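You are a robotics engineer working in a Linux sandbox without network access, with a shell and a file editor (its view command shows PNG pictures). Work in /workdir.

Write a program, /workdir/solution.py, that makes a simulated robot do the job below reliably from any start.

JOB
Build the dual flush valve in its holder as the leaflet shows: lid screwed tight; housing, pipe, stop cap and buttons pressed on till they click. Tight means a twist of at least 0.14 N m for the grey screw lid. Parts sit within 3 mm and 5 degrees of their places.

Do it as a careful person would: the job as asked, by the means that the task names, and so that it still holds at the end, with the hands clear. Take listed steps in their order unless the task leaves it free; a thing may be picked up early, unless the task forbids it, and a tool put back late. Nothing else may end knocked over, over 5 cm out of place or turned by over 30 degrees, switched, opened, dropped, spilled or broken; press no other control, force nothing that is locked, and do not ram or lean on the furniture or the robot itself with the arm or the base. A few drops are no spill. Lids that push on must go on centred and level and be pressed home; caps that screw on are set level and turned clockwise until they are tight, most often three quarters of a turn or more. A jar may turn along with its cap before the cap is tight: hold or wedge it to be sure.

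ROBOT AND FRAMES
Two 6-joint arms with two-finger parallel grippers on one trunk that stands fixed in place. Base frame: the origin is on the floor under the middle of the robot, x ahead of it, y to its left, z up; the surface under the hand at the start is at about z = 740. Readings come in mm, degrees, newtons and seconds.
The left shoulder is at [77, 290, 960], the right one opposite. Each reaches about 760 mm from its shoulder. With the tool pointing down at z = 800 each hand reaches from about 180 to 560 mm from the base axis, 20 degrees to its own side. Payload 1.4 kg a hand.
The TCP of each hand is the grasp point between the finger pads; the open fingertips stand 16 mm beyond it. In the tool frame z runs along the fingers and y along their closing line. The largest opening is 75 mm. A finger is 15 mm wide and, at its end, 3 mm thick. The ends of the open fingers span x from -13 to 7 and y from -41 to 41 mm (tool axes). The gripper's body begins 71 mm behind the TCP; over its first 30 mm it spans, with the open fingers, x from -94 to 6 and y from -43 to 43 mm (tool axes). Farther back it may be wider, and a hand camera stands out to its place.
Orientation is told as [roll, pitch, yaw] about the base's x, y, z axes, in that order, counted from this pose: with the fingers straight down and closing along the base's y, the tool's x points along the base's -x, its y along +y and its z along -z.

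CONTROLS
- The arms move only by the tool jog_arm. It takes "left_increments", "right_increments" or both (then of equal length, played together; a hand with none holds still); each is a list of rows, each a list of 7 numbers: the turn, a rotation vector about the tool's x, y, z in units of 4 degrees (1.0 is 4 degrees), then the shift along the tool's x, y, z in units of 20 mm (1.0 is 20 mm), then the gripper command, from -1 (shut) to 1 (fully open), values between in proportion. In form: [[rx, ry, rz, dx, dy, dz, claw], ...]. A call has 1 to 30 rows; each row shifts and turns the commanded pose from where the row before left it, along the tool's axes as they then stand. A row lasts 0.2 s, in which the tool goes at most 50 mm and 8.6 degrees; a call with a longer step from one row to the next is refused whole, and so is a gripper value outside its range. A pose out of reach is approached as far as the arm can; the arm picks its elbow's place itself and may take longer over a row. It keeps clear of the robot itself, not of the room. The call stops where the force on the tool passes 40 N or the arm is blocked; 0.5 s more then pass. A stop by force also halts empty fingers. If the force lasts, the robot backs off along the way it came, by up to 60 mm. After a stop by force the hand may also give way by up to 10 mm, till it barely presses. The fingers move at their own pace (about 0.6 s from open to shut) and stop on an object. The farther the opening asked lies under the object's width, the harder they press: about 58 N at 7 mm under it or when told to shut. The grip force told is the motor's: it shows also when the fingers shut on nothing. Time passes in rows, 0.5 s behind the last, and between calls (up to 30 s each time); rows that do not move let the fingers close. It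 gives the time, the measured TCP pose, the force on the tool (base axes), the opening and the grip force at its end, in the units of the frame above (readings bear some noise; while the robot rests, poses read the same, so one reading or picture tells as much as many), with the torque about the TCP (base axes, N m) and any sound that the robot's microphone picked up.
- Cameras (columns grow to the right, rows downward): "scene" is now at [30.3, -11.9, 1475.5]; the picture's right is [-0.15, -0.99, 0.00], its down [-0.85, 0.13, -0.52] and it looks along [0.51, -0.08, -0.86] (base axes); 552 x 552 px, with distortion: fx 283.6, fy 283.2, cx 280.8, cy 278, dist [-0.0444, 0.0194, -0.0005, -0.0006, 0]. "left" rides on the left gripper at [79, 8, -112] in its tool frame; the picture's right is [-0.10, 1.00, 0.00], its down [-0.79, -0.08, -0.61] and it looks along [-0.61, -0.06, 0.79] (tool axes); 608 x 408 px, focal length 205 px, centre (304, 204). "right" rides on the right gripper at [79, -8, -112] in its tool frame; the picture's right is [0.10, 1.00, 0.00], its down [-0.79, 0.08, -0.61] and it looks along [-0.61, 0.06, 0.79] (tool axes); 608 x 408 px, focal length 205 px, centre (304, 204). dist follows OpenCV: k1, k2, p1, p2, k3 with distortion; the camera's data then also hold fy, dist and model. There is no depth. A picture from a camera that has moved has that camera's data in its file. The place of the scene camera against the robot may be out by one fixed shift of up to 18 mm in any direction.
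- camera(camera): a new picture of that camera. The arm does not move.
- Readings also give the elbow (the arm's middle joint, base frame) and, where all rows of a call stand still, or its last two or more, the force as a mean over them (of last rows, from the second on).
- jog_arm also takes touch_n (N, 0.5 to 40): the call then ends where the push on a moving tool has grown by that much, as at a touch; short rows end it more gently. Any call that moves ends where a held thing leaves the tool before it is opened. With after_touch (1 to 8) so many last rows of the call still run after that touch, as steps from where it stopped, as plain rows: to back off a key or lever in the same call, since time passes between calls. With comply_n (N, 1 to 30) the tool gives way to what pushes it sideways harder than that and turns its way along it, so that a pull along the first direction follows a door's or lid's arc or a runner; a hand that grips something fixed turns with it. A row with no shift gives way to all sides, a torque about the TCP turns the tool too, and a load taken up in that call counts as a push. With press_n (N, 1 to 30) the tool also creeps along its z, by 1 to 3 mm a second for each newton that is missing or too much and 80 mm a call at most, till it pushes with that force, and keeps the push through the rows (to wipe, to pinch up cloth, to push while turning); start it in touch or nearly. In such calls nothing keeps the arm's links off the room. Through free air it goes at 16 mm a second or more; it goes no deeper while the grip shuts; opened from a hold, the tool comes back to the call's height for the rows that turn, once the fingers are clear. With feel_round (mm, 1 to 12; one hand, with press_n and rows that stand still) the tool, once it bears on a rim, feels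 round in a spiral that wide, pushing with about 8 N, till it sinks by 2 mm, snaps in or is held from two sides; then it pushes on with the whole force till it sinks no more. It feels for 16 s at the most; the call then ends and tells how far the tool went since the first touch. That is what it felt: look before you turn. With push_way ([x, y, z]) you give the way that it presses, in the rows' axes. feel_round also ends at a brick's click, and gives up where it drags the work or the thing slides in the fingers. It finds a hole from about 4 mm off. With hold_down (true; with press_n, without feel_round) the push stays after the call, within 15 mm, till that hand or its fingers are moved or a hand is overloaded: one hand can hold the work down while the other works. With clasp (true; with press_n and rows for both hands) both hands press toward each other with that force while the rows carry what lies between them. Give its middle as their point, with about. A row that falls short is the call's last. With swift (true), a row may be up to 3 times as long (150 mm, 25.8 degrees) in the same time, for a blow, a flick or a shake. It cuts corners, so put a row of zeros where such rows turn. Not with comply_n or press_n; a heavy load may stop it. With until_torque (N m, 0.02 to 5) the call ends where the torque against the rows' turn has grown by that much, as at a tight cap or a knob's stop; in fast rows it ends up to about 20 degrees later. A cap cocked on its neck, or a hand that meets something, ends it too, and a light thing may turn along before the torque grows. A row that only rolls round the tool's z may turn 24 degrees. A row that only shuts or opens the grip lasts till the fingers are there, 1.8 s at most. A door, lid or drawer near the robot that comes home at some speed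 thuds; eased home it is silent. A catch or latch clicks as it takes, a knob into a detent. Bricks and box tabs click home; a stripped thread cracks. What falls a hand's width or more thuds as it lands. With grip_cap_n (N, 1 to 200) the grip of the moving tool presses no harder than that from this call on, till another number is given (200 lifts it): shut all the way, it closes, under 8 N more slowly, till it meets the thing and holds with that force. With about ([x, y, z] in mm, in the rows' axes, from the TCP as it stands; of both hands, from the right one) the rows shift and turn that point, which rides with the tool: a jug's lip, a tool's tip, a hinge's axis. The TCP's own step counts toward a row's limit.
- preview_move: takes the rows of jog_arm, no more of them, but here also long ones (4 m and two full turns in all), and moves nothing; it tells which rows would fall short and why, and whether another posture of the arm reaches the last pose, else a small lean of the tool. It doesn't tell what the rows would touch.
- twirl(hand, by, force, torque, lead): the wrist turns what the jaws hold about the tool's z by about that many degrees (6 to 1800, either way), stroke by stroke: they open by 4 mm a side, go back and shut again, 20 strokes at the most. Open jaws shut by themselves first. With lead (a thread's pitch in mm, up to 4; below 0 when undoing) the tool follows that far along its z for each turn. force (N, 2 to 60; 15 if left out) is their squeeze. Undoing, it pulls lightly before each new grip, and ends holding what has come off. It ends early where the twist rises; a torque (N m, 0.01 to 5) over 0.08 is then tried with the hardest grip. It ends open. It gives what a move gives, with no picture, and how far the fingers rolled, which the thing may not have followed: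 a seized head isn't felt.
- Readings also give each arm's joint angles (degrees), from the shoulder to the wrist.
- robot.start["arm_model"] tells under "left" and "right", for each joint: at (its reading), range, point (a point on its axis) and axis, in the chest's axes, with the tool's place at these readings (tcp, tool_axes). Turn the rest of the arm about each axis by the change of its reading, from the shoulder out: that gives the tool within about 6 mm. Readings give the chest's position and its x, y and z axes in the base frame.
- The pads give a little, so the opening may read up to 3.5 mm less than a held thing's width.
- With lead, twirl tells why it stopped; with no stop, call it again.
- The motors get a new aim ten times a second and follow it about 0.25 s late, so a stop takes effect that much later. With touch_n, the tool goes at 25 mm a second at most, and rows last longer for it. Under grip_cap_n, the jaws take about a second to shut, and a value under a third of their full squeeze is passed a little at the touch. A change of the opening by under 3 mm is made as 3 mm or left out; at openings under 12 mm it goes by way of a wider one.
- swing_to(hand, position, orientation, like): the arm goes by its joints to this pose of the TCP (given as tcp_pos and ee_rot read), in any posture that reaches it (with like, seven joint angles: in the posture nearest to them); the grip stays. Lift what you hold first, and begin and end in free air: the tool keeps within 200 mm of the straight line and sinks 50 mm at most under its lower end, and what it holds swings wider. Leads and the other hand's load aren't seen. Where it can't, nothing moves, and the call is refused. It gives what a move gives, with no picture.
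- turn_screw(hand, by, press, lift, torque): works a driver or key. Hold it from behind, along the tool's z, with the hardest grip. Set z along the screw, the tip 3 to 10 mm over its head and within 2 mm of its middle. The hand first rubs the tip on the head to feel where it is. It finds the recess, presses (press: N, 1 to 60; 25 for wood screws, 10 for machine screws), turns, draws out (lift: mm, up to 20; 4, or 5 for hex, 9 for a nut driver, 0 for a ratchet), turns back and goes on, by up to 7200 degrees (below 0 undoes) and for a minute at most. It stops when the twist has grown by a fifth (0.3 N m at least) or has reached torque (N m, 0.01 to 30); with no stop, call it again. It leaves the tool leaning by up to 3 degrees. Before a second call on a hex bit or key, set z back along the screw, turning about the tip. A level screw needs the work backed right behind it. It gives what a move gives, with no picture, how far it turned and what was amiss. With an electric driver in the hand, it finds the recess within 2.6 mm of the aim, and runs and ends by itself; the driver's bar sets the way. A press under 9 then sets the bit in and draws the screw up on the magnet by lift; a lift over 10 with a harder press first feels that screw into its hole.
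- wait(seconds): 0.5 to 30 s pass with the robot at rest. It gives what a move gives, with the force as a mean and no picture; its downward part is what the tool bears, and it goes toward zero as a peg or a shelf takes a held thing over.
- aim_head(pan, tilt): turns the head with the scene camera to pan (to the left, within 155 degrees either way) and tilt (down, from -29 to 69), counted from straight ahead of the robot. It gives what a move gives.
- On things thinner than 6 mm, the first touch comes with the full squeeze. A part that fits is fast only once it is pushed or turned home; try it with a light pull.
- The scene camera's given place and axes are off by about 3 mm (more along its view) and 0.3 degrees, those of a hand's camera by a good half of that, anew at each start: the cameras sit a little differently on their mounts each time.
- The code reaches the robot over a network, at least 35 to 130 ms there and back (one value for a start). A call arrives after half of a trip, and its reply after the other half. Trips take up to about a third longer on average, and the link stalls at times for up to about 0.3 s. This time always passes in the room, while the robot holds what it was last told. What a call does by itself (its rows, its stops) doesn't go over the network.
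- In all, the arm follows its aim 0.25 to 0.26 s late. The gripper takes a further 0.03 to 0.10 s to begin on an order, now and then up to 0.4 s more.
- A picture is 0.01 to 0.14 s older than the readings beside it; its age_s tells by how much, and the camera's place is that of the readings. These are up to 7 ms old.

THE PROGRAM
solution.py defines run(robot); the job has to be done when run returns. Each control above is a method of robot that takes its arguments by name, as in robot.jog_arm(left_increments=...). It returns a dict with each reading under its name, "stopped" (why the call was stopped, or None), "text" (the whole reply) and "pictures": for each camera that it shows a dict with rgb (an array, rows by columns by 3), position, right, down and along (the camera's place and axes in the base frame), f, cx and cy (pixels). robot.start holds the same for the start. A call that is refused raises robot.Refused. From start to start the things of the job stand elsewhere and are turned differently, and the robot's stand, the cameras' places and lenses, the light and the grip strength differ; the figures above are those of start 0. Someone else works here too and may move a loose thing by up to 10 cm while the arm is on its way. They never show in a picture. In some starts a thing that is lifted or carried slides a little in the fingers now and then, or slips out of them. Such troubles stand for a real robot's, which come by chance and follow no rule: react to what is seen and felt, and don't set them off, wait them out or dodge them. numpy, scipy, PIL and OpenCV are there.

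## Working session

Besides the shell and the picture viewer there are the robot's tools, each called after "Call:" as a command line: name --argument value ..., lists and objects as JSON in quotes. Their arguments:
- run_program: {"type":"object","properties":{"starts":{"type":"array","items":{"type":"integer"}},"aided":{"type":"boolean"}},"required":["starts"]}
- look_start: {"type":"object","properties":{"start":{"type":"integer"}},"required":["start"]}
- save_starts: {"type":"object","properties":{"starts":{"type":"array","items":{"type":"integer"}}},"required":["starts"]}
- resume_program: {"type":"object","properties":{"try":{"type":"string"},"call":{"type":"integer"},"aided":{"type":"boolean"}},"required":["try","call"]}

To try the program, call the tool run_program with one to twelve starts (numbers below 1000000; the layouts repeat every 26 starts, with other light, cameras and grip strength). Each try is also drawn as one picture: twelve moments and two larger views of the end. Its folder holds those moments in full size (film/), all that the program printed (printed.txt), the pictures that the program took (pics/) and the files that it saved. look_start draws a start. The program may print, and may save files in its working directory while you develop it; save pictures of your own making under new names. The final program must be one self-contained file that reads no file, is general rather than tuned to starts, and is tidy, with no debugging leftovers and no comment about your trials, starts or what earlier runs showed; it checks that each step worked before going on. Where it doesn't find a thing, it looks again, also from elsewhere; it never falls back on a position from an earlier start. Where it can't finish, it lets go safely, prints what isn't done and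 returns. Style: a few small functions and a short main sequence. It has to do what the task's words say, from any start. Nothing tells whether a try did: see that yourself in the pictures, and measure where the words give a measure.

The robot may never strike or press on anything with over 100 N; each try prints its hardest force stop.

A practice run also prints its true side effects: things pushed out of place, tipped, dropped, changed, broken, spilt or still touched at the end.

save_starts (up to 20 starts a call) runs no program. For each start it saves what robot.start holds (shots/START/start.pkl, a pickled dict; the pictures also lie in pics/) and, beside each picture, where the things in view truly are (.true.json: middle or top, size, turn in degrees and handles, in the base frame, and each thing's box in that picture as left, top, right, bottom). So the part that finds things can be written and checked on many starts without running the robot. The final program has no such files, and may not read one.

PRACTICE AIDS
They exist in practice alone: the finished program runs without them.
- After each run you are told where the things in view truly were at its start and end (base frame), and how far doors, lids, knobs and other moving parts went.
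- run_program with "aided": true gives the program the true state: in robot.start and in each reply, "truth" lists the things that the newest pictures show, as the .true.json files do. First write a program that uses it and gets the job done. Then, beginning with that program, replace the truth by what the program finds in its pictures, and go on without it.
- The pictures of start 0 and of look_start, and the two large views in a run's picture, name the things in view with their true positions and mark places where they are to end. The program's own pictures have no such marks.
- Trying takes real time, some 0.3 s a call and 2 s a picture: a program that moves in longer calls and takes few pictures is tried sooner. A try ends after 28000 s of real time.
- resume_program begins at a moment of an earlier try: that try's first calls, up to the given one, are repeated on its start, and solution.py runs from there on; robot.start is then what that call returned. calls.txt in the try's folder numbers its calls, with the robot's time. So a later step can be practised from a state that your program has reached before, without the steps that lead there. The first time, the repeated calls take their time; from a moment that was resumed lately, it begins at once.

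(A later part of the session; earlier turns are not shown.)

```bash
cd /workdir && cat src/h_paths.py src/i_plans.py
```

```text
# ---------------------------------------------------------------- room to move

def bench(world):
    """The holder's pose, turned so that its y points away from the robot."""
    T = world.bodies[HOLDER].T
    return T @ at(yaw=180 * (T[0, 1] < 0))


def leaflet_cloud(world):
    """A slope behind the holder that covers the leaning leaflet, except where the table is seen to be bare."""
    x, z = np.meshgrid(np.arange(-290.0, 320, 12), np.arange(0.0, 280, 12))
    cloud = apply(bench(world), stack(x, 175 + 0.55 * z, z).reshape(-1, 3))
    covered = cv2.dilate(cv2.erode(np.float32(world.bare < 0.5), np.ones((13, 13))), np.ones((17, 17)))
    return cloud[sample(1 - covered, (cloud - GRID[0, 0])[:, 1::-1] / 5) < 0.5]


class Room:
    """Everything that a moving arm has to keep clear of."""

    def __init__(self, world, *but):
        clouds = [apply(body.T, body.shape.cloud) for body in world.known() if body not in but and not body.arm]
        if world.bodies[HOLDER].known:
            clouds.append(leaflet_cloud(world))
        self.points = np.vstack(clouds + [world.peg_board, np.zeros((1, 3))])
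        self.tree = cKDTree(self.points)

    def nearest(self, points):
        return self.tree.query(points, distance_upper_bound=100)[0].clip(0, 100)

    def for_hand(self, arm, tools, gap):
        """How far the hand is from the nearest thing on the table, for each pose."""
        corners = apply(tools, hand_corners(gap))
        low, high = corners.min(1) - 25, corners.max(1) + 25
        points = self.points[((self.points > low.min(0)) & (self.points < high.max(0))).all(1)]
        which, point = np.nonzero(((points > low[:, None]) & (points < high[:, None])).all(2))
        local = np.einsum('ni,nij->nj', points[point] - tools[which, :3, 3], tools[which, :3, :3])
        clear = np.full(len(tools), 25.0)
        np.minimum.at(clear, which, hand_distance(local, gap, arm.side))
        return clear

    def for_arm(self, arm, q, gap):
        """The same for the forearm and the wrist, and between the hand and the robot's trunk."""
        _, _, elbow, wrist, knuckle, _, tool = (arm.foot.local @ T for T in joint_frames(q))
        line = np.linspace(elbow[:, :3, 3], wrist[:, :3, 3], 5, axis=1)
        spots = np.concatenate([line, apply(knuckle, np.array([(0.0, 0, 0), (65, 0, 0)]))], 1)
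        corners = apply(tool, hand_corners(gap))
        trunk = np.maximum(corners[..., 0] - 125, np.maximum(np.abs(corners[..., 1]) - 380, 880 - corners[..., 2]))
        return np.minimum(self.nearest(spots).min(1) - 45, trunk.min(1))

    def clearance(self, arm, q):
        """Least room about the arm and its load, for each set of joint angles."""
        tools, gap = arm.tool_at(q), max(arm.gap, arm.opening)
        clear = [self.for_hand(arm, tools, gap), self.for_arm(arm, q, gap), hand_height(tools, gap)]
        if arm.load:
            points = apply(tools @ arm.load.local, arm.load.shape.cloud[:100])
            clear += [self.nearest(points).min(1) - 3, points[..., 2].min(1) - TABLE]
        return np.min(clear, axis=0)


def hand_height(tools, gap):
    return apply(tools, hand_corners(gap))[..., 2].min(-1) - TABLE


def raised(q):
    """The same posture lifted by ever more, from the shoulder alone or drawn in as well."""
    lifts = [(0, 0, 0)] + [(-lift, 0, 0) for lift in (7, 15, 25, 38)] + [(-1.6 * lift, lift, 0) for lift in (9, 18, 30)]
    return [(q + np.r_[0, lift, 0, 0]).clip(LOWEST, HIGHEST) for lift in lifts]


def route(world, arm, goal):
    """Joint angles on a way to the goal that keeps clear of everything, lifting no more than is needed."""
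    room, start = Room(world), arm.q
    ends = arm.tool_at(np.array([start, goal]))[:, :3, 3]
    allowed = room.clearance(arm, np.array([start, goal])) - 2

    def shortfall(a, b):
        q = joint_line(a, b, 20)
        away = length(arm.tool_at(q)[:, None, :3, 3] - ends)
        return max(0, (np.minimum(24, (allowed + 0.25 * away).min(1)) - room.clearance(arm, q)).max())

    ups = [(shortfall(start, q), i, q) for i, q in enumerate(raised(start))]
    downs = [(shortfall(goal, q), i, q) for i, q in enumerate(raised(goal))]
    best = (np.inf, None)
    for up, down in sorted(((u, d) for u in ups for d in downs),
                           key=lambda ud: abs(ud[0][2] - start).sum() + abs(ud[1][2] - goal).sum()):
        if max(up[0], down[0]) < best[0]:
            best = min(best, (max(up[0], down[0], shortfall(up[2], down[2])), [start, up[2], down[2], goal]),
                       key=lambda item: item[0])
    if best[0] > 12:
        raise Trouble('there is no clear way for the arm')
    legs = [joint_line(a, b, 32) for a, b in zip(best[1], best[1][1:]) if np.any(a != b)]
    return np.vstack([np.vstack([leg, leg[-1]]) for leg in legs] or [goal])


def park(world, arm):
    """Folds the arm away to its own side."""
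    folded = np.array([50 * arm.side, -5, 98, 72, 0, 0])
    if np.abs(arm.q - folded).max() > 6:
        arm.follow(route(world, arm, folded), rest=0)


def travel(world, arm, q):
    for other in world.arms:
        if other is not arm:
            park(world, other)
    arm.follow(route(world, arm, q), rest=2)


def view(world, target, distance, arms=None, turn=0):
    """Brings a hand camera to where it sees the target, as steeply as may be. Returns that arm, or None."""
    grids = np.meshgrid(np.arange(-90, 91, 15), np.arange(-10, 51, 5), (1, 1.2, 1.4), (-0.25, 0.05))
    offset, tilt, far, aside = (grid.ravel() for grid in grids)
    cost = np.abs(tilt + 8) + 70 * far + 0.3 * np.abs(offset - turn) + 50 * aside
    back = distance * far[:, None] * unit(stack(aside, 0, 1))
    room, choices = Room(world), []
    for arm in arms or world.arms:
        tools = at(*target, heading(target - arm.foot.local[:3, 3]) + offset) @ pitched(180 - tilt)
        q = arm.joints_for(tools @ pose(shift=-arm.mount.local[:3, 3] - back))
        choices += [(cost[i] + 0.1 * abs(q[i, 0]), arm, q[i]) for i in np.flatnonzero(leeway(q) > 4)]
    for _, arm, q in sorted(choices, key=lambda choice: choice[0]):
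        if room.clearance(arm, q[None])[0] > 24:
            travel(world, arm, q)
            return arm
    return None


def find_holder(world):
    holder = world.bodies[HOLDER]
    for arm in world.arms:
        world.look(arm, [holder])
    for y in (0, -200, 200, -100, 100, -300, 300):
        arm = holder.score < 0.8 and view(world, np.array([440.0, y, TABLE]), 300)
        if arm:
            world.look(arm, [holder])
    if not holder.known:
        raise Trouble('the holder was not found')


def survey(world, wanted=None, turn=0):
    """Looks the table over for all parts that are not yet surely found, or until the wanted one is."""
    spots = apply(bench(world), np.array([(x, y, 0.0) for x in (250, 80, -80, -250) for y in (-130, 70)]))
    for spot in spots:
        arm = not (wanted and wanted.known) and view(world, spot, 290, turn=turn)
        if arm:
            world.look(arm, [body for body in world.bodies.values() if body.score < 0.9 and not body.mounted])
    washer, pipe = world.bodies[WASHER], world.bodies[PIPE]
    if washer.known and pipe.known and not len(world.peg_board):
        world.peg_board = apply(at(*washer.centre[:2], TABLE, heading(pipe.centre - washer.centre)), PEG_BOARD.cloud)


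def locate(world, body):
    """Looks for a part from several sides, first where it was last seen and then all over the table."""
    for turn in (0, 60, -60) if body.last_seen is not None else ():
        arm = not body.known and view(world, np.r_[body.last_seen[:2], TABLE], 270, turn=turn)
        if arm:
            world.look(arm, [body])
    for turn in (45, -45):
        survey(world, body, turn)
    if not body.known:
        raise Trouble(f'the {body.part.name} was not found')
# ---------------------------------------------------------------- choosing grasps

YAWS = np.arange(0, 360, 15)
TILTS = np.arange(-50, 56, 7.5)
PAD = np.array([-2.0, 0.0, 10.0])  # the middle of the finger pads
FINGERTIP = np.array([(4.5, 0, 16), (-6, 0, 16), (-20, 0, 0)])
DETOUR = 6.0  # the cost of setting a part down to take it anew


@dataclass
class Grasp:
    arm: Arm
    T: np.ndarray  # the tool's pose in the part's frame
    width: float


def crowding(clearance):
    return np.where(clearance > -1.5, 16 * np.exp(-clearance.clip(-2) / 2.2), np.inf)


def grasps(part):
    """For each grip, its tool poses in the part's frame by yaw and tilt, and what each costs."""
    lean = pitched(180 - TILTS) @ pose(shift=-PAD)
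    lean = at(z=-apply(lean, FINGERTIP)[..., 2].min(1)) @ lean
    poses = np.array([at(grip.x, 0, grip.z, YAWS)[:, None] @ lean for grip in part.grips])
    costs = np.array([np.where(np.isin(YAWS, grip.yaws or YAWS), grip.cost, np.inf) for grip in part.grips])
    costs = costs[..., None] + ((TILTS - 10) / 35) ** 2
    for grip, tools, cost in zip(part.grips, poses, costs):
        for rise in (0, 15, 30):
            points = apply(inv(at(z=rise) @ tools), part.shape.cloud[:400])
            cost += crowding(hand_distance(points, grip.width + 14, 0).min(-1)) / 3
    return poses, costs


def strain(arm, tools, gap, rise, room=None):
    """How awkward it is to come down by `rise` to each tool pose; infinite where it can't be done."""
    flat = tools.reshape(-1, 4, 4)
    cost = np.full(len(flat), np.inf)
    ok = np.flatnonzero(leeway(arm.joints_for(flat)) > 2)
    free = np.minimum(leeway(arm.joints_for(flat[ok])), leeway(arm.joints_for(at(z=rise) @ flat[ok])) + 1.5)
    fine = (free > 2) & (hand_height(flat[ok], gap) > 0.5)
    ok = ok[fine]
    cost[ok] = 8 / free[fine]
    if room and len(ok):
        stages = [at(z=z) @ flat[ok] for z in np.linspace(0, rise, int(rise / 20) + 2)]
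        cost[ok] += crowding(np.min([room.for_hand(arm, stage, gap) for stage in stages]
                                    + [room.for_arm(arm, arm.joints_for(stages[0]), gap)], axis=0))
    return cost.reshape(tools.shape[:-2])


def home(world, part):
    return world.bodies[part.base].T @ part.place


def home_yaws(part):
    return YAWS[YAWS % (part.symmetry or 15) == 0]


def blindness(world, arm, tools, target, but):
    """The cost of each tool pose from which something hides the target from the hand's camera."""
    eyes = apply(tools, arm.mount.local[:3, 3]).reshape(-1, 3)
    hidden = [body.shape.hides(apply(inv(body.T), eyes), apply(inv(body.T), target))
              for body in world.known() if body is not but]
    return 5 * np.any(hidden, axis=0).reshape(tools.shape[:-2])


def mounting(world, arm, part, tools, width):
    """The cost of mounting the part with each tool pose, and the height over its place at which to let go."""
    body, heights = world.bodies[part], np.array(part.release)
    room = Room(world, body)
    costs = np.array([strain(arm, at(z=z) @ tools, width + 8, part.entry + 22 - z, room) + z / 15 for z in heights])
    blind = blindness(world, arm, at(z=part.snug + 5) @ tools, apply(home(world, part), UP * (part.snug + 2)), body)
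    return costs.min(0) + blind, heights[costs.argmin(0)]


def free_rests(world, body):
    """The part upright and turned every way, at places on the bare table with room all round."""
    room = cv2.distanceTransform(np.uint8(world.bare > 0.5), cv2.DIST_L2, 5) * 5
    spots = GRID[::3, ::3][room[::3, ::3] > 45]
    clear = Room(world, body).nearest(spots + 15 * UP)
    spots, clear = spots[clear > 55], clear[clear > 55]
    reach = np.min([length((spots - arm.foot.local[:3, 3])[:, :2]) for arm in world.arms], axis=0)
    merit = clear.clip(0, 90) - 0.3 * np.abs(reach - 420) - 0.1 * length(spots - world.bodies[HOLDER].T[:3, 3])
    chosen = []
    for spot in spots[np.argsort(-merit)]:
        if len(chosen) < 8 and all(length(spot - other) > 80 for other in chosen):
            chosen.append(spot)
    return np.array([at(*spot, YAWS) for spot in chosen]).reshape(-1, 4, 4)


def plan(world, body):
    """The grasp for the part's next move, and the pose to set it down at if it can't go home at once."""
    part = body.part
    poses, costs = grasps(part)

    def table(rate):
        """Costs by arm, grip, yaw and tilt."""
        return np.array([[rate(arm, tools, grip.width) for grip, tools in zip(part.grips, poses)]
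                         for arm in world.arms]) + costs

    room = Room(world)
    take = table(lambda arm, tools, width: strain(arm, body.T @ tools, min(width + 16, WIDEST), 36, room)
                 + blindness(world, arm, body.T @ tools, body.centre, body))
    give = table(lambda arm, tools, width: mounting(world, arm, part, home(world, part) @ tools, width)[0])
    give = np.min([np.roll(give, -yaw // 15, axis=2) for yaw in home_yaws(part)], axis=0)
    total, rest = take + give, None
    if total.min() > 2 * DETOUR:
        total, rest = by_detour(world, body, table, take, give)
    if np.isinf(total.min()):
        raise Trouble(f'no arm can bring the {part.name} to its place')
    arm, grip, yaw, tilt = np.unravel_index(total.argmin(), total.shape)
    return Grasp(world.arms[arm], poses[grip, yaw, tilt], part.grips[grip].width), rest


def by_detour(world, body, table, take, give):
    """The cost of each first grasp if the part may be set down on its way, and the best first resting pose."""
    room, rests, stops = Room(world, body), free_rests(world, body), []
    for first in rests[::len(YAWS)]:
        stop = table(lambda arm, tools, width: strain(arm, first @ tools, min(width + 16, WIDEST), 36, room))
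        stops += [np.roll(stop, -turn, axis=2).ravel() for turn in range(len(YAWS))]
    if not stops:
        return take + give, None
    stops, onward = np.array(stops), give.ravel()
    for _ in range(3):
        through = stops + (stops + onward).min(1, keepdims=True) + DETOUR
        onward = np.minimum(give.ravel(), through.min(0))
    best = np.argmin(take.ravel() + onward)
    rest = None if onward[best] == give.flat[best] else rests[through[:, best].argmin()]
    return take + onward.reshape(take.shape), rest
```

```bash
cd /workdir && cat src/j_handling.py src/k_job.py; cat dev/trace.py dev/go.py dev/e14.py dev/tr.sh build.py dev/plans.py
```

```text
# ---------------------------------------------------------------- handling the parts

# How far a part may have moved unseen: degrees about x, y, z, then mm along them.
PUSHED = [0.1, 0.1, 8, 7, 7, 0.1]  # on the table
SLID = [2, 8, 2, 5, 0.3, 5]        # in the fingers, in the tool's axes
STUCK = [2, 2, 2, 1, 1, 10]        # on its way home


def watch(world, arm, body):
    """Looks, and makes sure that the part is about where it is believed to be."""
    score = world.look(arm, doubts={body: SLID if body.arm else PUSHED})[body]
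    if score is not None and score < SEEN:
        if not body.arm:
            body.forget()
        raise Trouble(f'the {body.part.name} is not where it was')


def grip(world, body, grasp):
    """Comes down on the part from above, correcting the aim by the hand's camera, and takes hold of it."""
    arm = grasp.arm
    arm.opening = min(grasp.width + 16, WIDEST)
    travel(world, arm, arm.joints_for(at(z=36) @ body.T @ grasp.T))
    body.loosen([0.1, 0.1, 2, 1.5, 1.5, 0.1])
    watch(world, arm, body)
    arm.settle(at(z=18) @ body.T @ grasp.T, PAD, (2.5, 3))
    watch(world, arm, body)
    arm.settle(body.T @ grasp.T, PAD)
    watch(world, arm, body)
    arm.fingers(0, body.part.squeeze)
    if not -5 < arm.gap - grasp.width < 2.5:
        arm.fingers(grasp.width + 16)
        body.forget()
        raise Trouble(f'the fingers missed the {body.part.name}')
    body.hand_to(arm)
    arm.load = body
    body.loosen([2, 1, 3, 0.7, 3, 0.7])
    pads = at(*apply(grasp.T, PAD), heading(grasp.T[:3, 1]) - 90)
    world.kalman.expect(body.own() @ Frame(pads, 0), inv(grasp.T) @ pads, [0.6, 99, 99, 99, 0.4, 99])


def lift(world, body):
    body.arm.slide(at(z=36) @ body.arm.tool, rest=2)
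    body.loosen([1, 1.5, 1, 0.7, 0.2, 0.7])
    watch(world, body.arm, body)


def carry(world, body, T):
    travel(world, body.arm, body.arm.joints_for(T @ inv(body.local)))
    body.loosen([1, 3, 1, 2, 0.2, 2])


def let_go(arm):
    """Opens the fingers. The robot may change the commanded pose as they open, so it is set anew."""
    arm.load.hand_to(None)
    arm.load = None
    arm.fingers(arm.gap + 10)
    arm.resume()


def set_down(world, body, rest):
    arm = body.arm
    carry(world, body, at(z=36) @ rest)
    world.look(arm, doubts={body: SLID})
    tip = body.local[:3, 3]
    arm.settle(at(z=6) @ rest @ inv(body.local), tip, (3, 2))
    arm.land(at(z=-3) @ rest @ inv(body.local), tip)
    let_go(arm)
    body.put(at(*body.T[:2, 3], TABLE, heading(body.T[:3, 0])), [0.3, 0.3, 3, 2, 2, 0.4])
    arm.slide(at(z=36) @ arm.tool, rest=2)


def fetch(world, body):
    """Picks the part up, setting it down and taking it anew until it is held in a way that can bring it home."""
    for _ in range(4):
        grasp, rest = plan(world, body)
        grip(world, body, grasp)
        lift(world, body)
        if rest is None:
            return
        set_down(world, body, rest)
    raise Trouble(f'the {body.part.name} could not be turned the right way')


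def offset(world, body):
    """Where the part's foot is from its place."""
    return body.T[:3, 3] - home(world, body.part)[:3, 3]


def turn_from_home(world, body):
    """How far the part is turned from the nearest of the ways in which it fits."""
    turn = heading(body.T[:3, 0]) - heading(home(world, body.part)[:3, 0])
    return wrapped(turn, body.part.symmetry) if body.part.symmetry else 0.0


def press(arm, T, tip, force):
    """Pushes straight down at T, with the force rising and falling again. Returns whether something snapped in."""
    q, push = arm.joints_for(T), arm.thrust(-force * UP, tip)
    rising = np.r_[np.linspace(0, 1, int(force / 2.5) + 2), 1, 1][:, None]
    text = arm.follow([q] * len(rising), push=rising * push)
    arm.send(q + arm.sag + np.linspace(0.7, 0, len(rising) // 3 + 1)[:, None] * push, rest=1)
    return 'snap' in text or 'click' in text


def wiggle(arm, T, tip, force, sway):
    """Pushes down at T while pushing sideways, round and round, and twisting to and fro."""
    count = np.arange(26)
    swell = np.interp(count, [0, 18, 23, 25], [0.2, 1, 1, 0])
    forces = stack(sway * swell * np.cos(count), sway * swell * np.sin(count), -force * np.minimum(count / 3, 1))
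    path = turned(T, 3 * swell * np.sin(0.7 * count), apply(T, tip))
    arm.follow(arm.joints_for(path), push=arm.thrust(forces, tip))


class Fitting:
    """Brings a held part to its place, turned in the way that suits the arm best."""

    def __init__(self, world, body):
        self.world, self.body, self.part, self.arm = world, body, body.part, body.arm
        yaws = home_yaws(self.part)
        tools = home(world, self.part) @ at(yaw=yaws) @ inv(body.local)
        costs, heights = mounting(world, self.arm, self.part, tools, self.arm.gap)
        if np.isinf(costs.min()):
            raise Trouble(f'the {self.part.name} is badly held')
        self.yaw, self.release = yaws[costs.argmin()], heights[costs.argmin()]

    def place(self, z):
        return at(z=z) @ home(self.world, self.part) @ at(yaw=self.yaw)

    def over(self, z):
        """The tool's pose with the part this high over its place, and the part's foot in the tool's frame."""
        return self.place(z) @ inv(self.body.local), self.body.local[:3, 3]

    def height(self):
        return offset(self.world, self.body)[2]

    def watch(self):
        watch(self.world, self.arm, self.body)

    def approach(self):
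        """Carries the part to just over its last tight fit."""
        part, arm = self.part, self.arm
        carry(self.world, self.body, self.place(part.entry + 22))
        if part is not SEAT:
            self.world.bodies[part.base].loosen([0.4, 0.4, 0.7, 0.3, 0.3, 0.2])
        self.watch()
        if part.entry > part.snug:
            arm.settle(*self.over(part.entry + 6), (2, 3))
            self.watch()
            arm.slide(self.over(part.snug + 16)[0], 5)
        arm.settle(*self.over(part.snug + 6), (2, 2))

    def enter(self):
        """Aims by the camera and lowers the part into its fit, wiggling it where it catches."""
        arm, snug = self.arm, self.part.snug
        inside = max(snug - 2.5, self.release + 1.5)
        for sway in (1.5, 2, 3):
            self.watch()
            arm.settle(*self.over(snug + 4), (0.7, 1.5))
            self.watch()
            arm.land(*self.over(snug - 7), 22)
            self.world.look(arm)
            if self.height() > inside:
                wiggle(arm, *self.over(snug - 2), 2, sway)
            if self.height() < inside:
                return
        raise Trouble(f'the {self.part.name} does not go on')

    def drive(self):
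        """Slides the part on as far as the fingers can go with it, and presses it home."""
        arm, z = self.arm, self.release
        arm.slide(self.over(z - 1)[0], 4)
        if self.height() > z + 2:
            wiggle(arm, *self.over(z), 3, 2)
        if self.part.clicks:
            if not any(press(arm, *self.over(0), force) for force in (26, 32, 36)):
                raise Trouble(f'the {self.part.name} does not click')
        elif z == self.part.release[0]:
            press(arm, *self.over(z), 5)

    def leave(self):
        """Lets go, backs off and makes sure that the part sits where it should."""
        world, body, arm, z = self.world, self.body, self.arm, self.part.release[0] * (self.part is LID)
        let_go(arm)
        body.put(self.place(z), [0.7, 0.7, 2, 0.7, 0.7, 2])
        body.mounted = True
        near = world.look(arm, doubts={body: STUCK})[body]
        arm.slide(at(z=self.part.entry + 22 - self.release) @ arm.tool, rest=2)
        far = world.look(arm, doubts={body: STUCK})[body]
        scores = [score for score in (near, far) if score is not None]
        if not self.part.clicks and (max(scores, default=1) < SEEN or length(offset(world, body) - z * UP) > 2.7):
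            raise Trouble(f'the {self.part.name} does not sit right')
# ---------------------------------------------------------------- the lid

TIGHT = 0.2       # N m beyond the twist of the freely turning lid
STROKE_GAP = 70


def plan_stroke(world, body):
    """The grasp at which a long clockwise stroke about the lid begins, and the stroke's angle."""
    poses, costs = grasps(LID)
    room, axis = Room(world, body), at(*body.T[:3, 3])
    costs = np.array([strain(arm, axis @ poses[0], STROKE_GAP, 30, room) for arm in world.arms]) + costs
    worst = np.maximum.accumulate([np.roll(costs, count, axis=1) for count in range(8)])
    total = worst[1:] + (20 / np.arange(1, 8)).reshape(-1, 1, 1, 1)
    if np.isinf(total.min()):
        raise Trouble('no arm can turn the lid')
    count, arm, yaw, tilt = np.unravel_index(total.argmin(), total.shape)
    return Grasp(world.arms[arm], poses[0, yaw, tilt], LID.grips[0].width), 15 * (count + 1)


def stroke(arm, path, squeeze):
    """Grips the lid, turns it along the path, lets go and comes back. Returns the twist at the stroke's end."""
    arm.fingers(0, squeeze)
    if abs(arm.gap - LID.grips[0].width) > 3:
        raise Trouble('the fingers missed the lid')
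    arm.follow(path[1:], push=arm.thrust(-2 * UP, PAD))
    torque = arm.torque
    arm.fingers(STROKE_GAP)
    arm.resume()
    arm.follow(path[-2::-1])
    return torque


def tighten(world, body):
    """Screws the lid on until the twist has risen. The grip is light, so the pads slide before the thread strips."""
    grasp, sweep = plan_stroke(world, body)
    arm = grasp.arm
    arm.opening = STROKE_GAP
    travel(world, arm, arm.joints_for(at(z=30) @ at(*body.T[:3, 3]) @ grasp.T))
    world.look(arm)
    start = at(*body.T[:3, 3]) @ grasp.T
    arm.settle(start, PAD)
    path = arm.joints_for(turned(start, np.arange(0, -sweep - 1, -7.5), body.T[:3, 3]))
    twists = [stroke(arm, path, 12)]
    while twists[-1] < min(twists) + TIGHT:
        if len(twists) * sweep > 1500:
            raise Trouble('the lid does not get tight')
        twists.append(stroke(arm, path, 12 + max(0, len(twists) * sweep - 800) / 30))
    arm.slide(at(z=36) @ arm.tool, rest=2)
    body.put(home(world, LID), [0.7, 0.7, 4, 0.7, 0.7, 2])
    world.look(arm, doubts={body: [1, 1, 15, 1, 1, 4]})
    if length(offset(world, body)) > 2.7:
        raise Trouble('the lid does not sit right')


# ---------------------------------------------------------------- the job

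def mount(world, body):
    if not body.known:
        locate(world, body)
    fetch(world, body)
    fitting = Fitting(world, body)
    fitting.approach()
    fitting.enter()
    fitting.drive()
    fitting.leave()
    if body.part is LID:
        tighten(world, body)


def back_off(world):
    """Lifts the hands clear of the work and sets down what they still hold."""
    for arm in world.arms:
        body = arm.load
        if body and arm.gap < 4:
            arm.load = None
            body.forget()
        elif not body:
            arm.fingers(max(arm.opening, arm.gap + 10))
        if arm.tool[2, 3] < TABLE + 190:
            arm.slide(at(z=TABLE + 190 - arm.tool[2, 3]) @ arm.tool, rest=2)
        if arm.load:
            rests = free_rests(world, body)
            costs = strain(arm, rests @ inv(body.local), arm.gap + 10, 36, Room(world))
            if np.isinf(costs.min(initial=np.inf)):
                raise Trouble(f'there is no room to set the {body.part.name} down')
            set_down(world, body, rests[costs.argmin()])


def do_step(world, body):
    """Mounts one part, beginning anew after any trouble."""
    for _ in range(5):
        try:
            return mount(world, body)
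        except Trouble as trouble:
            print(f'Trying again: {trouble}.')
            back_off(world)
            if body.mounted:
                raise
    raise Trouble(f'the {body.part.name} could not be mounted')


def run(robot):
    world, to_do = World(robot), list(STEPS)
    try:
        find_holder(world)
        survey(world)
        while to_do:
            do_step(world, world.bodies[to_do[0]])
            to_do.pop(0)
        for arm in world.arms:
            park(world, arm)
    except (Trouble, robot.Refused) as trouble:
        print(f'Stopped: {trouble}.')
    print('Not done: ' + ', '.join(part.name for part in to_do) if to_do else 'The valve is built.')
import pickle, time, base64, zlib, sys
np.set_printoptions(suppress=True,precision=1,linewidth=200)
NAMES=dict(zip(['valve seat','red seal washer','grey lift tube','blue float','steel ring weight','white valve housing','green float','yellow stop cap','black overflow pipe','grey screw lid','small flush button','large flush button'],STEPS))
PARTS=[HOLDER]+STEPS
TRACE=[]; LOOKS=[]; STATES={}; WORLD=None; TRUTH={}
class Counted:
    def __init__(s,robot): s.r=robot; s.start=robot.start; s.Refused=robot.Refused; s.n=0; s.pics=0
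    def __getattr__(s,name):
        def call(**kw):
            s.n+=1; r=getattr(s.r,name)(**kw); s.last=r
            for t in r.get('truth',[]):
                if t['name'] in NAMES: TRUTH[NAMES[t['name']]]=t
            if name!='camera' and said(r['text']) and said(r['text'])!=['taken']: note('   said',said(r['text']))
            return r
        return call
def said(text): return [l for l in text.split('\n') if l and not l.startswith(('left_','right_','chest','head','time','right joints','left joints'))]
def note(*a): TRACE.append(f'{WORLD.robot.n if WORLD else 0} p{len(LOOKS)} '+' '.join(f'{x:.2f}' if isinstance(x,float) else str(x) for x in a))
_look=World.look
def look(w,arm,seek=(),doubts=None):
    who=sys._getframe(1); body=who.f_locals.get('body') or getattr(who.f_locals.get('self'),'body',None); before=body.T if body and body.known else None
    sc=_look(w,arm,seek,doubts); sc2={b.part:s for b,s in sc.items()}
    ok,jpg=cv2.imencode('.jpg',w.robot.last['pictures'][arm.name]['rgb'][...,::-1],[1,97,cv2.IMWRITE_JPEG_SAMPLING_FACTOR,cv2.IMWRITE_JPEG_SAMPLING_FACTOR_444])
    shot={k:v for k,v in w.robot.last['pictures'][arm.name].items() if k!='rgb'}
    LOOKS.append(dict(jpg=jpg,shot=shot,arm=arm.name,state=state(w,False),scores={p.name:s for p,s in sc2.items()},body=body and body.part.name,truth={p.name:t for p,t in TRUTH.items()},seek=[b.part.name for b in seek]))
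    if body and body.known:
        t=TRUTH.get(body.part); b=w.bodies[body.part.base] if body.part.base else body
        jump=0 if before is None else length(apply(body.T,body.shape.cloud[:30])-apply(before,body.shape.cloud[:30])).max()
        note('   look',body.part.name,sc.get(body),'base',sc.get(b),'gap',round(arm.gap),*(('JUMP',jump) if jump>3 else ()),*(('off',offset(w,body)) if body.part.base and b.known and length(offset(w,body)[:2])<15 else ()),*(('err',body.centre-t['centre'],'true',t['centre'],t['tilt'],t['yaw']) if t else ()))
    return sc
World.look=look
ARM=('q','gap','aim','command','seen_at','opening','way','sag','errors')
def state(w,full=True):
    return dict(cov=w.kalman.cov.copy() if full else None,bare=w.bare.astype(np.float16) if full else None,peg=w.peg_board if full else None,n=w.robot.n,
        arms=[({k:np.copy(getattr(a,k)) if isinstance(getattr(a,k),np.ndarray) else getattr(a,k) for k in ARM},a.foot.local,a.mount.local) for a in w.arms],
        bodies=[(b.local,b.arm and b.arm.name,b.mounted,b.score) for b in w.bodies.values()],seen=[b.last_seen for b in w.bodies.values()])
def restore(w,s):
    if s['cov'] is not None: w.kalman.cov,w.bare,w.peg_board=s['cov'].copy(),s['bare'].astype(np.float32),s['peg']
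    for a,(d,f,m) in zip(w.arms,s['arms']):
        a.__dict__.update(d); a.foot.local=f; a.mount.local=m; a.load=None
    for b,(l,a,m,sc) in zip(w.bodies.values(),s['bodies']):
        b.local,b.mounted,b.score=l,m,sc; b.arm=a and w.arms[a=='right']
        if a: b.arm.load=b
    for b,x in zip(w.bodies.values(),s.get('seen',())): b.last_seen=x
def keep(w,key): STATES[key]=state(w); note('== state',key)
def begin(robot):
    global WORLD
    r=Counted(robot)
    if 'STATE' in globals():
        s=pickle.loads(zlib.decompress(base64.b64decode(STATE))); r.start={**robot.start,'pictures':s['shots']}
        WORLD=World(r); restore(WORLD,s); r.n=s['n']
    else: WORLD=World(r)
    return WORLD
def finish():
    shots={h:{k:v for k,v in WORLD.robot.start['pictures'][h].items() if k!='rgb'} for h in('left','right')}
    for s in STATES.values(): s['shots']=shots
    open('trace.txt','w').write('\n'.join(TRACE)+'\n'); pickle.dump((LOOKS,STATES),open('trace.pkl','wb'))
def _off(arm):
    b=arm.load
    if b and WORLD and b.part.base and WORLD.bodies[b.part.base].known:
        o=offset(WORLD,b)
        if length(o[:2])<15: return o
def traced(owner,name,fmt=None):
    f=owner[name] if isinstance(owner,dict) else getattr(owner,name,None)
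    if f is None: return
    def g(*a,**k):
        inner=sys._getframe(1).f_code.co_name=='settle'; n=WORLD.robot.n if WORLD else 0
        try: r=f(*a,**k)
        except Trouble as e:
            if not getattr(e,'told',0): note('  TROUBLE in',name,e); e.told=1
            raise
        if WORLD and not inner:
            if fmt: note(name,*fmt(r,*a))
            else:
                o=_off(next(x for x in a if isinstance(x,Arm)))
                if o is not None: note(' ',name,o,*([f'x{WORLD.robot.n-n}'] if name=='settle' else [r] if name=='press' else []))
        return r
    if isinstance(owner,dict): owner[name]=g
    else: setattr(owner,name,g)
for _n in ('land','slide','settle'): traced(Arm,_n)
for _n in ('press','wiggle'): traced(globals(),_n)
traced(globals(),'stroke',lambda r,*a:(r,*((TRUTH[LID]['yaw'],TRUTH[LID]['centre']) if LID in TRUTH else ())))
traced(globals(),'plan_stroke',lambda r,*a:(r[0].arm.name,r[1],heading(r[0].T[:3,2]),angle_between(r[0].T[:3,2],-UP)))
traced(globals(),'plan',lambda r,w,b,*a:(b.part.name,r[0].arm.name,'tilt',round(angle_between(r[0].T[:3,2],-UP)),apply(r[0].T,PAD),r[1] is not None and r[1][:2,3]))
_run,_World,_do,_find,_survey,_print=run,World,do_step,find_holder,survey,print
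def print(*a): note('PRINT',*a); _print(WORLD.robot.n,*a)
def do_step(w,body):
    if 'STATE' in globals() and body.mounted: return
    keep(w,body.part.name); return _do(w,body)
def find_holder(w):
    if 'STATE' not in globals(): _find(w)
def survey(w,*a):
    if a or 'STATE' not in globals(): _survey(w,*a)
    if not a: note([(b.part.name[:9],round(float(b.score),2),*([np.round(b.centre-TRUTH[b.part]['centre']).tolist()] if b.known and b.part in TRUTH else [])) for b in w.bodies.values()])
def run(robot):
    global World
    w=begin(robot); t=time.time(); World=lambda r:w
    try: _run(robot)
    finally: finish(); _print(round(time.time()-t),'s',len(LOOKS),'pics',round(time.process_time()),'cpu')
def run(robot):
    w=begin(robot); t=time.time()
    try:
        body=w.bodies[TUBE]; fetch(w,body); f=Fitting(w,body); f.approach(); arm=f.arm; f.watch(); snug=TUBE.snug
        for k,(dx,dy,r,pn) in enumerate([(2.5,0,4,8),(0,3,4,8),(-3,0,4,8),(0,-3,4,8),(2,2,4,5),(-2,2,4,5)]):
            T,tip=f.over(snug+2); arm.settle(at(dx,dy)@T,tip,(.7,1.5)); t0=w.robot.last['time']; t1=time.time()
            way=(-UP)@arm.tool[:3,:3]
            r=w.robot.jog_arm(**{arm.name+'_increments':[[0]*6+[-1]]*2},press_n=pn,feel_round=r,push_way=way.tolist()); arm.read(r)
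            note('felt',dx,dy,offset(w,body),'dt',r['time']-t0,time.time()-t1,'stopped',r['stopped'],r[arm.name+'_wrist_force'],TRUTH[TUBE]['centre'],TRUTH[TUBE]['tilt'],TRUTH[SEAT]['centre'])
            arm.resume(); w.look(arm); arm.slide(at(z=snug+12-f.height())@arm.tool,4); f.watch()
    except Trouble as e: print(e); note('TROUBLE',e)
    finally: finish(); print(round(time.time()-t),'s')
#!/bin/bash
# dev/tr.sh RUN from to [-a]
f=$(ls -d /workdir/runs/$1)/trace.txt
awk -v a=$2 -v b=$3 '$1>=a && $1<=b' $f | sed -e 's/   look/ L/; s/\.0\b//g; s/  */ /g; s/\[ /[/g; s/ \]/]/g; s/\. / /g; s/\.\]/]/g' | cut -c1-${4:-170}
"""python build.py [dev files] [run:key]  ->  solution.py (+ valve.py for imports)"""
import glob,sys,pickle,zlib,base64
def source(): return '\n\n'.join(open(f).read() for f in sorted(glob.glob('/workdir/src/*.py')))
if __name__=='__main__':
    s=source(); open('/workdir/valve.py','w').write(s+'\n\n'+open('/workdir/dev/trace.py').read())
    for f in sys.argv[1:]:
        if ':' in f:
            r,k=f.split(':'); r=sorted(glob.glob(f'/workdir/runs/{r}*'),key=len)[0]; S=pickle.load(open(r+'/trace.pkl','rb'))[1]; st=[v for n,v in S.items() if k in n][-1]
            s+='\nSTATE='+repr(base64.b64encode(zlib.compress(pickle.dumps(st))))+'\n'; print(r,'call',st['n'])
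        else: s+='\n\n'+open(f).read()
    open('/workdir/solution.py','w').write(s)
"""offline planner test from truth: python dev/plans.py 0 1 2 ..."""
import sys; sys.path.insert(0,'/workdir')
from valve import *
import valve, json
from lay import truth
class R: start=pickle.load(open('/workdir/shots/0/start.pkl','rb')); n=0
def setup(s,H):
    w=World(R); w.bodies[HOLDER].put(at(*H[:2],740,H[2]),[1]*6); T=truth(s)
    for n,t in T.items():
        if n in NAMES:
            p=NAMES[n]; P=at(*t['centre'][:2],0,t['yaw'])@resting(p,t['tilt'],0,t['foot_top_z'][0]-740 if p in(WASHER,PIPE) else 0); w.bodies[p].put(P,[1]*6)
    loc=apply(inv(bench(w)),GRID); w.bare[(np.abs(loc[...,0])<420)&(loc[...,1]>-215)&(loc[...,1]<215)]=1
    return w
```

```bash
cd /workdir && python build.py dev/trace.py dev/e14.py "022_start5:lift tube"; tail -c 1500 solution.py | cut -c1-200 | head -30
```

```text
/workdir/runs/022_start5 call 115
9iIkYebSPjF8DshRJF5+2P1XhPu/uwcbvKX8j+fliDqDRSlibEPWD64SpOgfdHiU2inxumDmtgXYK9u9n6aGKiZZ5if4a7Osjwxourc+M76Okpk9jMh9ge4d6rxWPPsUcARvRsHcZ+6BqUG3z1B8/Xb7nrwdGCpa1ffWhgzSCWT/5xdntJNVHjJCj6WukcyNl3SlH2/S
```

Call:
resume_program --try "022_start5" --call 115 --aided true

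```text
start 5: the program ran to its end; ended at 469 s after 58 calls; force stops 0; side effects: valve tube is still touched; picture: runs/023_start5/film.png
truly, at the start (base frame, mm): valve seat middle [627.0, 8.0, 798.0], turned 43.0 degrees; red seal washer middle [498.0, -369.0, 758.0], turned -92.0 degrees; grey lift tube middle [424.0, -288.0, 788.0], turned 143.0 degrees; blue float middle [553.0, -283.0, 755.0], turned 105.0 degrees; steel ring weight middle [642.0, -316.0, 744.0], turned -114.0 degrees; green float middle [711.0, -458.0, 754.0], turned -179.0 degrees; white valve housing middle [524.0, 211.0, 768.0], turned -13.0 degrees; black overflow pipe middle [493.0, -482.0, 808.0], turned -92.0 degrees; yellow stop cap middle [425.0, -452.0, 747.0], turned -141.0 degrees; grey screw lid middle [483.0, 16.0, 751.0], turned 104.0 degrees; large flush button middle [339.0, -7.0, 748.0], turned -8.0 degrees; small flush button middle [325.0, 61.0, 748.0], turned -145.0 degrees; peg board middle [495.0, -427.0, 757.0], turned -92.0 degrees
truly, at the end (base frame, mm): valve seat middle [497.0, -153.0, 806.0], turned -90.0 degrees; red seal washer middle [498.0, -149.0, 780.0], turned -126.0 degrees; grey lift tube middle [495.0, -150.0, 884.0], turned 38.0 degrees; blue float middle [553.0, -283.0, 755.0], turned 105.0 degrees; steel ring weight middle [642.0, -316.0, 744.0], turned -114.0 degrees; green float middle [711.0, -458.0, 754.0], turned -179.0 degrees; white valve housing middle [524.0, 211.0, 768.0], turned -13.0 degrees; black overflow pipe middle [493.0, -482.0, 808.0], turned -92.0 degrees; yellow stop cap middle [425.0, -452.0, 747.0], turned -141.0 degrees; grey screw lid middle [483.0, 16.0, 751.0], turned 104.0 degrees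; large flush button middle [339.0, -7.0, 748.0], turned -8.0 degrees; small flush button middle [325.0, 61.0, 748.0], turned -145.0 degrees; peg board middle [495.0, -427.0, 757.0], turned -92.0 degrees; valve leaflet middle [824.0, -94.0, 873.0], turned -91.0 degrees
376 s
```

```bash
cd /workdir && dev/tr.sh 023_start5 0 1000 260
```

```text
115 p0 plan lift tube right tilt 18 [0 0 52.7] False
118 p1 L lift tube 0.86 base 0.59 gap 36 err [-3.6 -4.8 -0.7] true [424, -288, 788] 0 143.00
120 p2 L lift tube 0.87 base None gap 36 err [-3.6 -4.9 -0.7] true [424, -288, 788] 0 143.00
122 p3 L lift tube 0.89 base None gap 36 err [-3.6 -4.9 -0.7] true [424, -288, 788] 0 143.00
125 p4 L lift tube 0.84 base 0.61 gap 19 err [-3.5 -4.7 -0.5] true [423, -288, 823] 0 143.00
127 p5 L lift tube 0.81 base 0.81 gap 19 off [-2.7 -2 60.4] err [-2.6 -4.1 -1] true [494, -153, 890] 1 38.00
128 p5 settle [-1.8 0.4 49.8] x1
129 p6 L lift tube 0.73 base 0.83 gap 19 off [-1.3 0.3 49.4] err [-2.9 -4.7 -1] true [495, -150, 879] 0 38.00
131 p6 settle [3.1 -0.1 46] x2
132 p6 said ['the right tool went since the first touch: [0.5, 0.7, -1]']
132 p6 felt 2.50 0 [6 -0 -2.3] dt 21.60 53.40 stopped None [1.1, -0.2, 8.9] [498, -150, 830] 0 [497, -153, 806]
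134 p7 L lift tube 0.36 base 0.81 gap 19 off [7 -0.7 -0.1] err [-2.1 -4.7 -1.6] true [498, -150, 830] 0 39.00
135 p7 slide [4.9 -0.6 52.5]
136 p8 L lift tube 0.79 base 0.84 gap 19 JUMP 6.71 off [-1.5 -0.1 52] err [-2.4 -4.9 -1.3] true [495, -150, 882] 0 39.00
138 p8 settle [-0.2 2.7 45.7] x2
139 p8 said ['the right tool went since the first touch: [-0.3, 0.3, -0.7]']
139 p8 felt 0 3 [9.9 5.6 42.3] dt 18.30 35.55 stopped None [-6.6, -4.4, 9.7] [498, -146, 875] 6 [497, -153, 806]
141 p9 L lift tube 0.50 base 0.81 gap 19 off [11.3 3.7 46] err [-2.9 -4.9 -1.2] true [498, -146, 875] 6 39.00
142 p9 slide [10.8 3.6 54.7]
143 p10 L lift tube 0.87 base 0.84 gap 19 JUMP 6.23 off [5.3 5.2 53.2] err [-3.3 -5.1 -1.3] true [497, -146, 883] 6 39.00
148 p10 settle [-2.3 -0.6 45.7] x5
149 p10 said ['the right tool went since the first touch: [-0.1, 0, -1.1]']
149 p10 felt -3 0 [5.3 -0 -1.8] dt 20.30 50.38 stopped None [-3.4, -4, 10.6] [497, -150, 830] 1 [497, -153, 806]
151 p11 L lift tube 0.40 base 0.81 gap 19 off [7.4 -1.8 0.8] err [-2.6 -4.8 -0.9] true [497, -150, 830] 1 39.00
152 p11 slide [6.5 -1.9 54.8]
153 p12 L lift tube 0.81 base 0.82 gap 19 JUMP 6.16 off [1.1 0.1 53.7] err [-3 -4.9 -1.6] true [496, -150, 884] 1 39.00
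156 p12 settle [-0.2 -3.1 44.6] x3
157 p12 said ['the right tool went since the first touch: [0.1, 0.1, -1.1]']
157 p12 felt 0 -3 [7.4 -1 -2.5] dt 20.30 51.55 stopped None [-2.5, -1.7, 10.4] [498, -150, 830] 1 [497, -153, 806]
159 p13 L lift tube 0.41 base 0.85 gap 19 off [9 -2 -0] err [-1.8 -5.5 -1.7] true [498, -150, 830] 0 40.00
160 p13 slide [7.7 -2 54.6]
161 p14 L lift tube 0.81 base 0.83 gap 19 JUMP 7.25 off [0.8 -0.7 53.9] err [-2.6 -4.6 -1.4] true [496, -151, 884] 1 40.00
162 p14 settle [1.9 2.4 46.1] x1
163 p14 said ['the right tool went since the first touch: [-1.7, -2.5, -43.5]', 'stopped in row 2 (right hand): it sank and bears again, or is held from two sides; the commanded pose is now the measured one']
163 p14 felt 2 2 [4.3 -2 -0.5] dt 16.90 29.40 stopped stopped in row 2 (right hand): it sank and bears again, or is held from two sides; the commanded pose is now the measured one [-1.5, -0.2, 1.1] [497, -150, 830] 1 [497, -153, 806]
165 p15 L lift tube 0.51 base 0.78 gap 19 off [4.8 -1.4 0.2] err [-2.1 -5.5 -1.3] true [497, -150, 830] 1 39.00
166 p15 slide [4.7 -0.3 54.9]
167 p16 L lift tube 0.71 base 0.82 gap 19 JUMP 3.88 off [1.1 -0.2 55] err [-2.2 -5.8 -1.3] true [496, -150, 885] 1 39.00
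168 p16 settle [-2.3 2.2 46.7] x1
169 p16 said ['the right tool went since the first touch: [-0.3, 0.1, -0.9]']
169 p16 felt -2 2 [5.8 -0.2 -1.5] dt 21.00 38.71 stopped None [-4.6, -7.1, 8.6] [496, -149, 830] 1 [497, -153, 806]
171 p17 L lift tube 0.42 base 0.78 gap 19 off [7.8 -2.2 0.7] err [-1.2 -6 -1.1] true [496, -149, 830] 1 38.00
172 p17 slide [7 -2.7 54.9]
173 p18 L lift tube 0.69 base 0.82 gap 19 JUMP 5.69 off [1.9 -1 54] err [-2.2 -5.5 -1.4] true [495, -150, 884] 2 38.00
```

```bash
cd /workdir; grep -n "== state" runs/022_start15/trace.txt; n=$(grep "== state small" runs/022_start15/trace.txt | cut -d' ' -f1); dev/tr.sh 022_start15 $n $((n+75)) 150
```

```text
2:43 p17 == state valve seat
24:86 p30 == state seal washer
52:135 p45 == state lift tube
69:161 p55 == state blue float
86:190 p65 == state ring weight
103:214 p75 == state housing
124:248 p86 == state green float
142:278 p96 == state stop cap
160:310 p106 == state overflow pipe
198:381 p125 == state screw lid
239:487 p145 == state small button
487 p145 L screw lid 0.72 base 0.51 gap 70 off [0 0.4 1.3] err [-9.2 2.5 0.5] true [423, -139, 886] 0 56.00
487 p145 == state small button
487 p145 plan small button right tilt 10 [15.2 0 13.5] False
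489 p146 L small button 0.83 base None gap 35 err [-7.6 2.8 4] true [544, -89, 748] 0 -33.00
492 p147 L small button 0.78 base None gap 35 err [-7.5 3 4] true [544, -89, 748] 0 -33.00
495 p148 L small button 0.75 base None gap 35 err [-8.3 3.3 4] true [544, -89, 748] 0 -33.00
498 p149 L small button 0.86 base None gap 17 err [-6.7 3.5 3] true [539, -91, 775] 1 -33.00
500 p150 L small button 0.71 base 0.77 gap 17 JUMP 3.68 off [-0.9 -5.4 24] err [-8.3 2.6 5.6] true [432, -134, 920] 3 44.00
503 p150 settle [1.3 -0.7 14.8] x3
504 p151 L small button 0.76 base 0.57 gap 17 off [2.4 -1 15.3] err [-7.6 1.3 4.9] true [434, -128, 912] 2 47.00
507 p151 settle [0.6 0.4 12.6] x3
508 p152 L small button 0.74 base 0.71 gap 17 off [0.2 1 13.1] err [-8.1 1.4 5.8] true [432, -126, 909] 2 48.00
509 p152 land [1.7 -1.7 9.4]
510 p153 L small button 0.85 base 0.73 gap 17 off [1.3 -2.1 9.6] err [-8.4 1.5 5.3] true [433, -129, 906] 2 49.00
511 p153 wiggle [1.3 -1.9 9]
512 p154 L small button 0.87 base 0.73 gap 17 off [1.6 -2.3 9.6] err [-8.2 1.3 5.4] true [433, -129, 906] 2 49.00
514 p154 settle [-0.4 0.1 13.1] x2
515 p155 L small button 0.83 base 0.78 gap 17 off [0.1 0.8 12.7] err [-7.9 1.6 6.5] true [431, -126, 908] 2 50.00
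516 p155 land [-2.1 -2.8 10]
517 p156 L small button 0.76 base 0.77 gap 17 off [-2 -3.4 10.6] err [-7.1 1.6 6.2] true [428, -130, 906] 2 51.00
518 p156 wiggle [-2 -2.9 10.2]
519 p157 L small button 0.79 base 0.78 gap 17 off [-2.2 -3.4 10.4] err [-7.2 1.5 6] true [428, -130, 906] 2 51.00
524 p157 settle [0.8 -0.1 12.7] x5
525 p158 L small button 0.70 base 0.78 gap 17 off [1.4 0.5 12.3] err [-6.8 1.6 6] true [431, -126, 908] 2 51.00
526 p158 land [0.5 -1.6 9.8]
527 p159 L small button 0.77 base 0.79 gap 17 off [0.1 -2.3 10.3] err [-7.3 0.9 5.9] true [430, -128, 906] 2 52.00
528 p159 wiggle [-0.2 -1.6 10.1]
528 p159 PRINT Trying again: the small button does not go on.
530 p159 slide [-3.2 -4.1 16]
533 p160 L small button 0.64 base 0.48 gap 17 err [-10.1 2.2 6.3] true [317, -23, 774] 2 -88.00
538 p160 plan small button right tilt 5 [15.2 0 12.8] False
540 p161 L small button 0.68 base 0.93 gap 34 err [-9.6 2.1 3.8] true [318, -19, 748] 0 -90.00
542 p162 L small button 0.61 base None gap 34 err [-9.4 2.1 3.7] true [318, -19, 748] 0 -90.00
544 p163 L small button 0.64 base None gap 34 err [-9.3 2.3 3.6] true [318, -19, 748] 0 -90.00
547 p164 L small button 0.63 base 0.90 gap 17 err [-9 3 3.5] true [317, -20, 782] 0 -89.00
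550 p165 L small button 0.75 base 0.77 gap 17 off [-3.8 -0.6 25.6] err [-10.7 3 2.2] true [429, -128, 924] 1 53.00
552 p165 settle [-0.9 0.7 13.4] x2
553 p166 L small button 0.77 base 0.75 gap 17 off [-0.7 -0.1 13.4] err [-10.9 3.4 2.3] true [432, -128, 912] 2 52.00
557 p166 settle [0.5 0.5 12] x4
558 p167 L small button 0.77 base 0.76 gap 17 off [0.3 1.5 12.2] err [-10.9 3 2] true [433, -126, 911] 2 52.00
559 p167 land [1.5 -1.1 6.6]
560 p168 L small button 0.81 base 0.76 gap 17 off [1.4 -1.8 6.8] err [-10.8 3.7 1.6] true [434, -130, 906] 3 51.00
561 p168 wiggle [-2.3 1.2 5.5]
562 p169 L small button 0.85 base 0.72 gap 17 off [-2.2 1.6 5.9] err [-11.3 2.9 1.7] true [431, -126, 905] 1 51.00
```

```bash
cd /workdir && cat dev/show.py; ls v | head -50
```

```text
"""python dev/show.py RUN i j k ... [-z]: overlays of a traced try's looks -> v/a.png (-z: zoom on the handled part, -r: raw beside)"""
import sys,glob; sys.path.insert(0,'/workdir')
from valve import *
import valve
def load(run):
    r=sorted(glob.glob(f'/workdir/runs/{run}*'),key=len)[0]; L,S=pickle.load(open(r+'/trace.pkl','rb'))
    class R: start=pickle.load(open('/workdir/shots/0/start.pkl','rb')); n=0
    return World(R),L,S
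def shot_of(l): return {**l['shot'],'rgb':cv2.imdecode(l['jpg'],1)[...,::-1].copy()}
def draw(w,l,k=1.0,zoom=0,raw=False,label=''):
    restore(w,l['state']); a=w.arms[l['arm']=='right']; shot=shot_of(l); pic=Picture(shot,a); cam=a.tool@a.mount.local
    im=cv2.resize(shot['rgb'][...,::-1],None,fx=k,fy=k,interpolation=cv2.INTER_CUBIC)
    for b in [] if raw else w.known():
        e=pic.edges(b.shape,inv(cam)@b.T,w.others([b],cam))
        for u,o in zip(e.pixels,e.outer):
            if o or k>2: cv2.circle(im,tuple(int(x) for x in ((u+.5)*k-.5)*16),8,(0,255,0) if o else (255,0,255),-1,cv2.LINE_AA,4)
        s=l['scores'].get(b.part.name)
        if len(e.pixels) and not zoom: cv2.putText(im,b.part.name.replace('valve ','')[:5]+(' %.2f'%s if s is not None else ''),tuple(int(x*k) for x in e.pixels.max(0)),0,.4,(255,255,255),1,cv2.LINE_AA)
    if zoom:
        b=[b for b in w.known() if b.part.name==l['body']]
        c=pic.project(apply(inv(cam),b[0].T[:3,3])) if b else np.array([304,180])
        im=cv2.getRectSubPix(im,(zoom,zoom),tuple(float(x) for x in np.clip(c,60,[548,348])*k))
    im=im[::-1,::-1].copy() if zoom else im
    cv2.putText(im,label,(3,14),0,.5,(0,255,255),1,cv2.LINE_AA); return im
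def sheet(ims,n,f='/workdir/v/a.png'):
    ims=list(ims); ims+=[ims[0]*0]*(-len(ims)%n); cv2.imwrite(f,np.vstack([np.hstack(ims[i:i+n]) for i in range(0,len(ims),n)]))
if __name__=='__main__':
    w,L,S=load(sys.argv[1]); ids=[j for a in sys.argv[2:] if a[0]!='-' for j in (range(int(a.split('-')[0]),int(a.split('-')[-1])+1))]
    raws=(True,False) if '-r' in sys.argv else (True,) if '-R' in sys.argv else (False,)
    if '-z' in sys.argv: sheet([draw(w,L[i-1],2.6,400,r,str(i)) for i in ids for r in raws],min(4,len(ids)*len(raws)))
    else: sheet([draw(w,L[i-1],1 if len(ids)>2 else 1.5,0,r,str(i)) for i in ids for r in raws],min(3,len(ids)*len(raws)))
a.png
b.png
c.png
leaflet.png
m0.png
m1.png
m2.png
```

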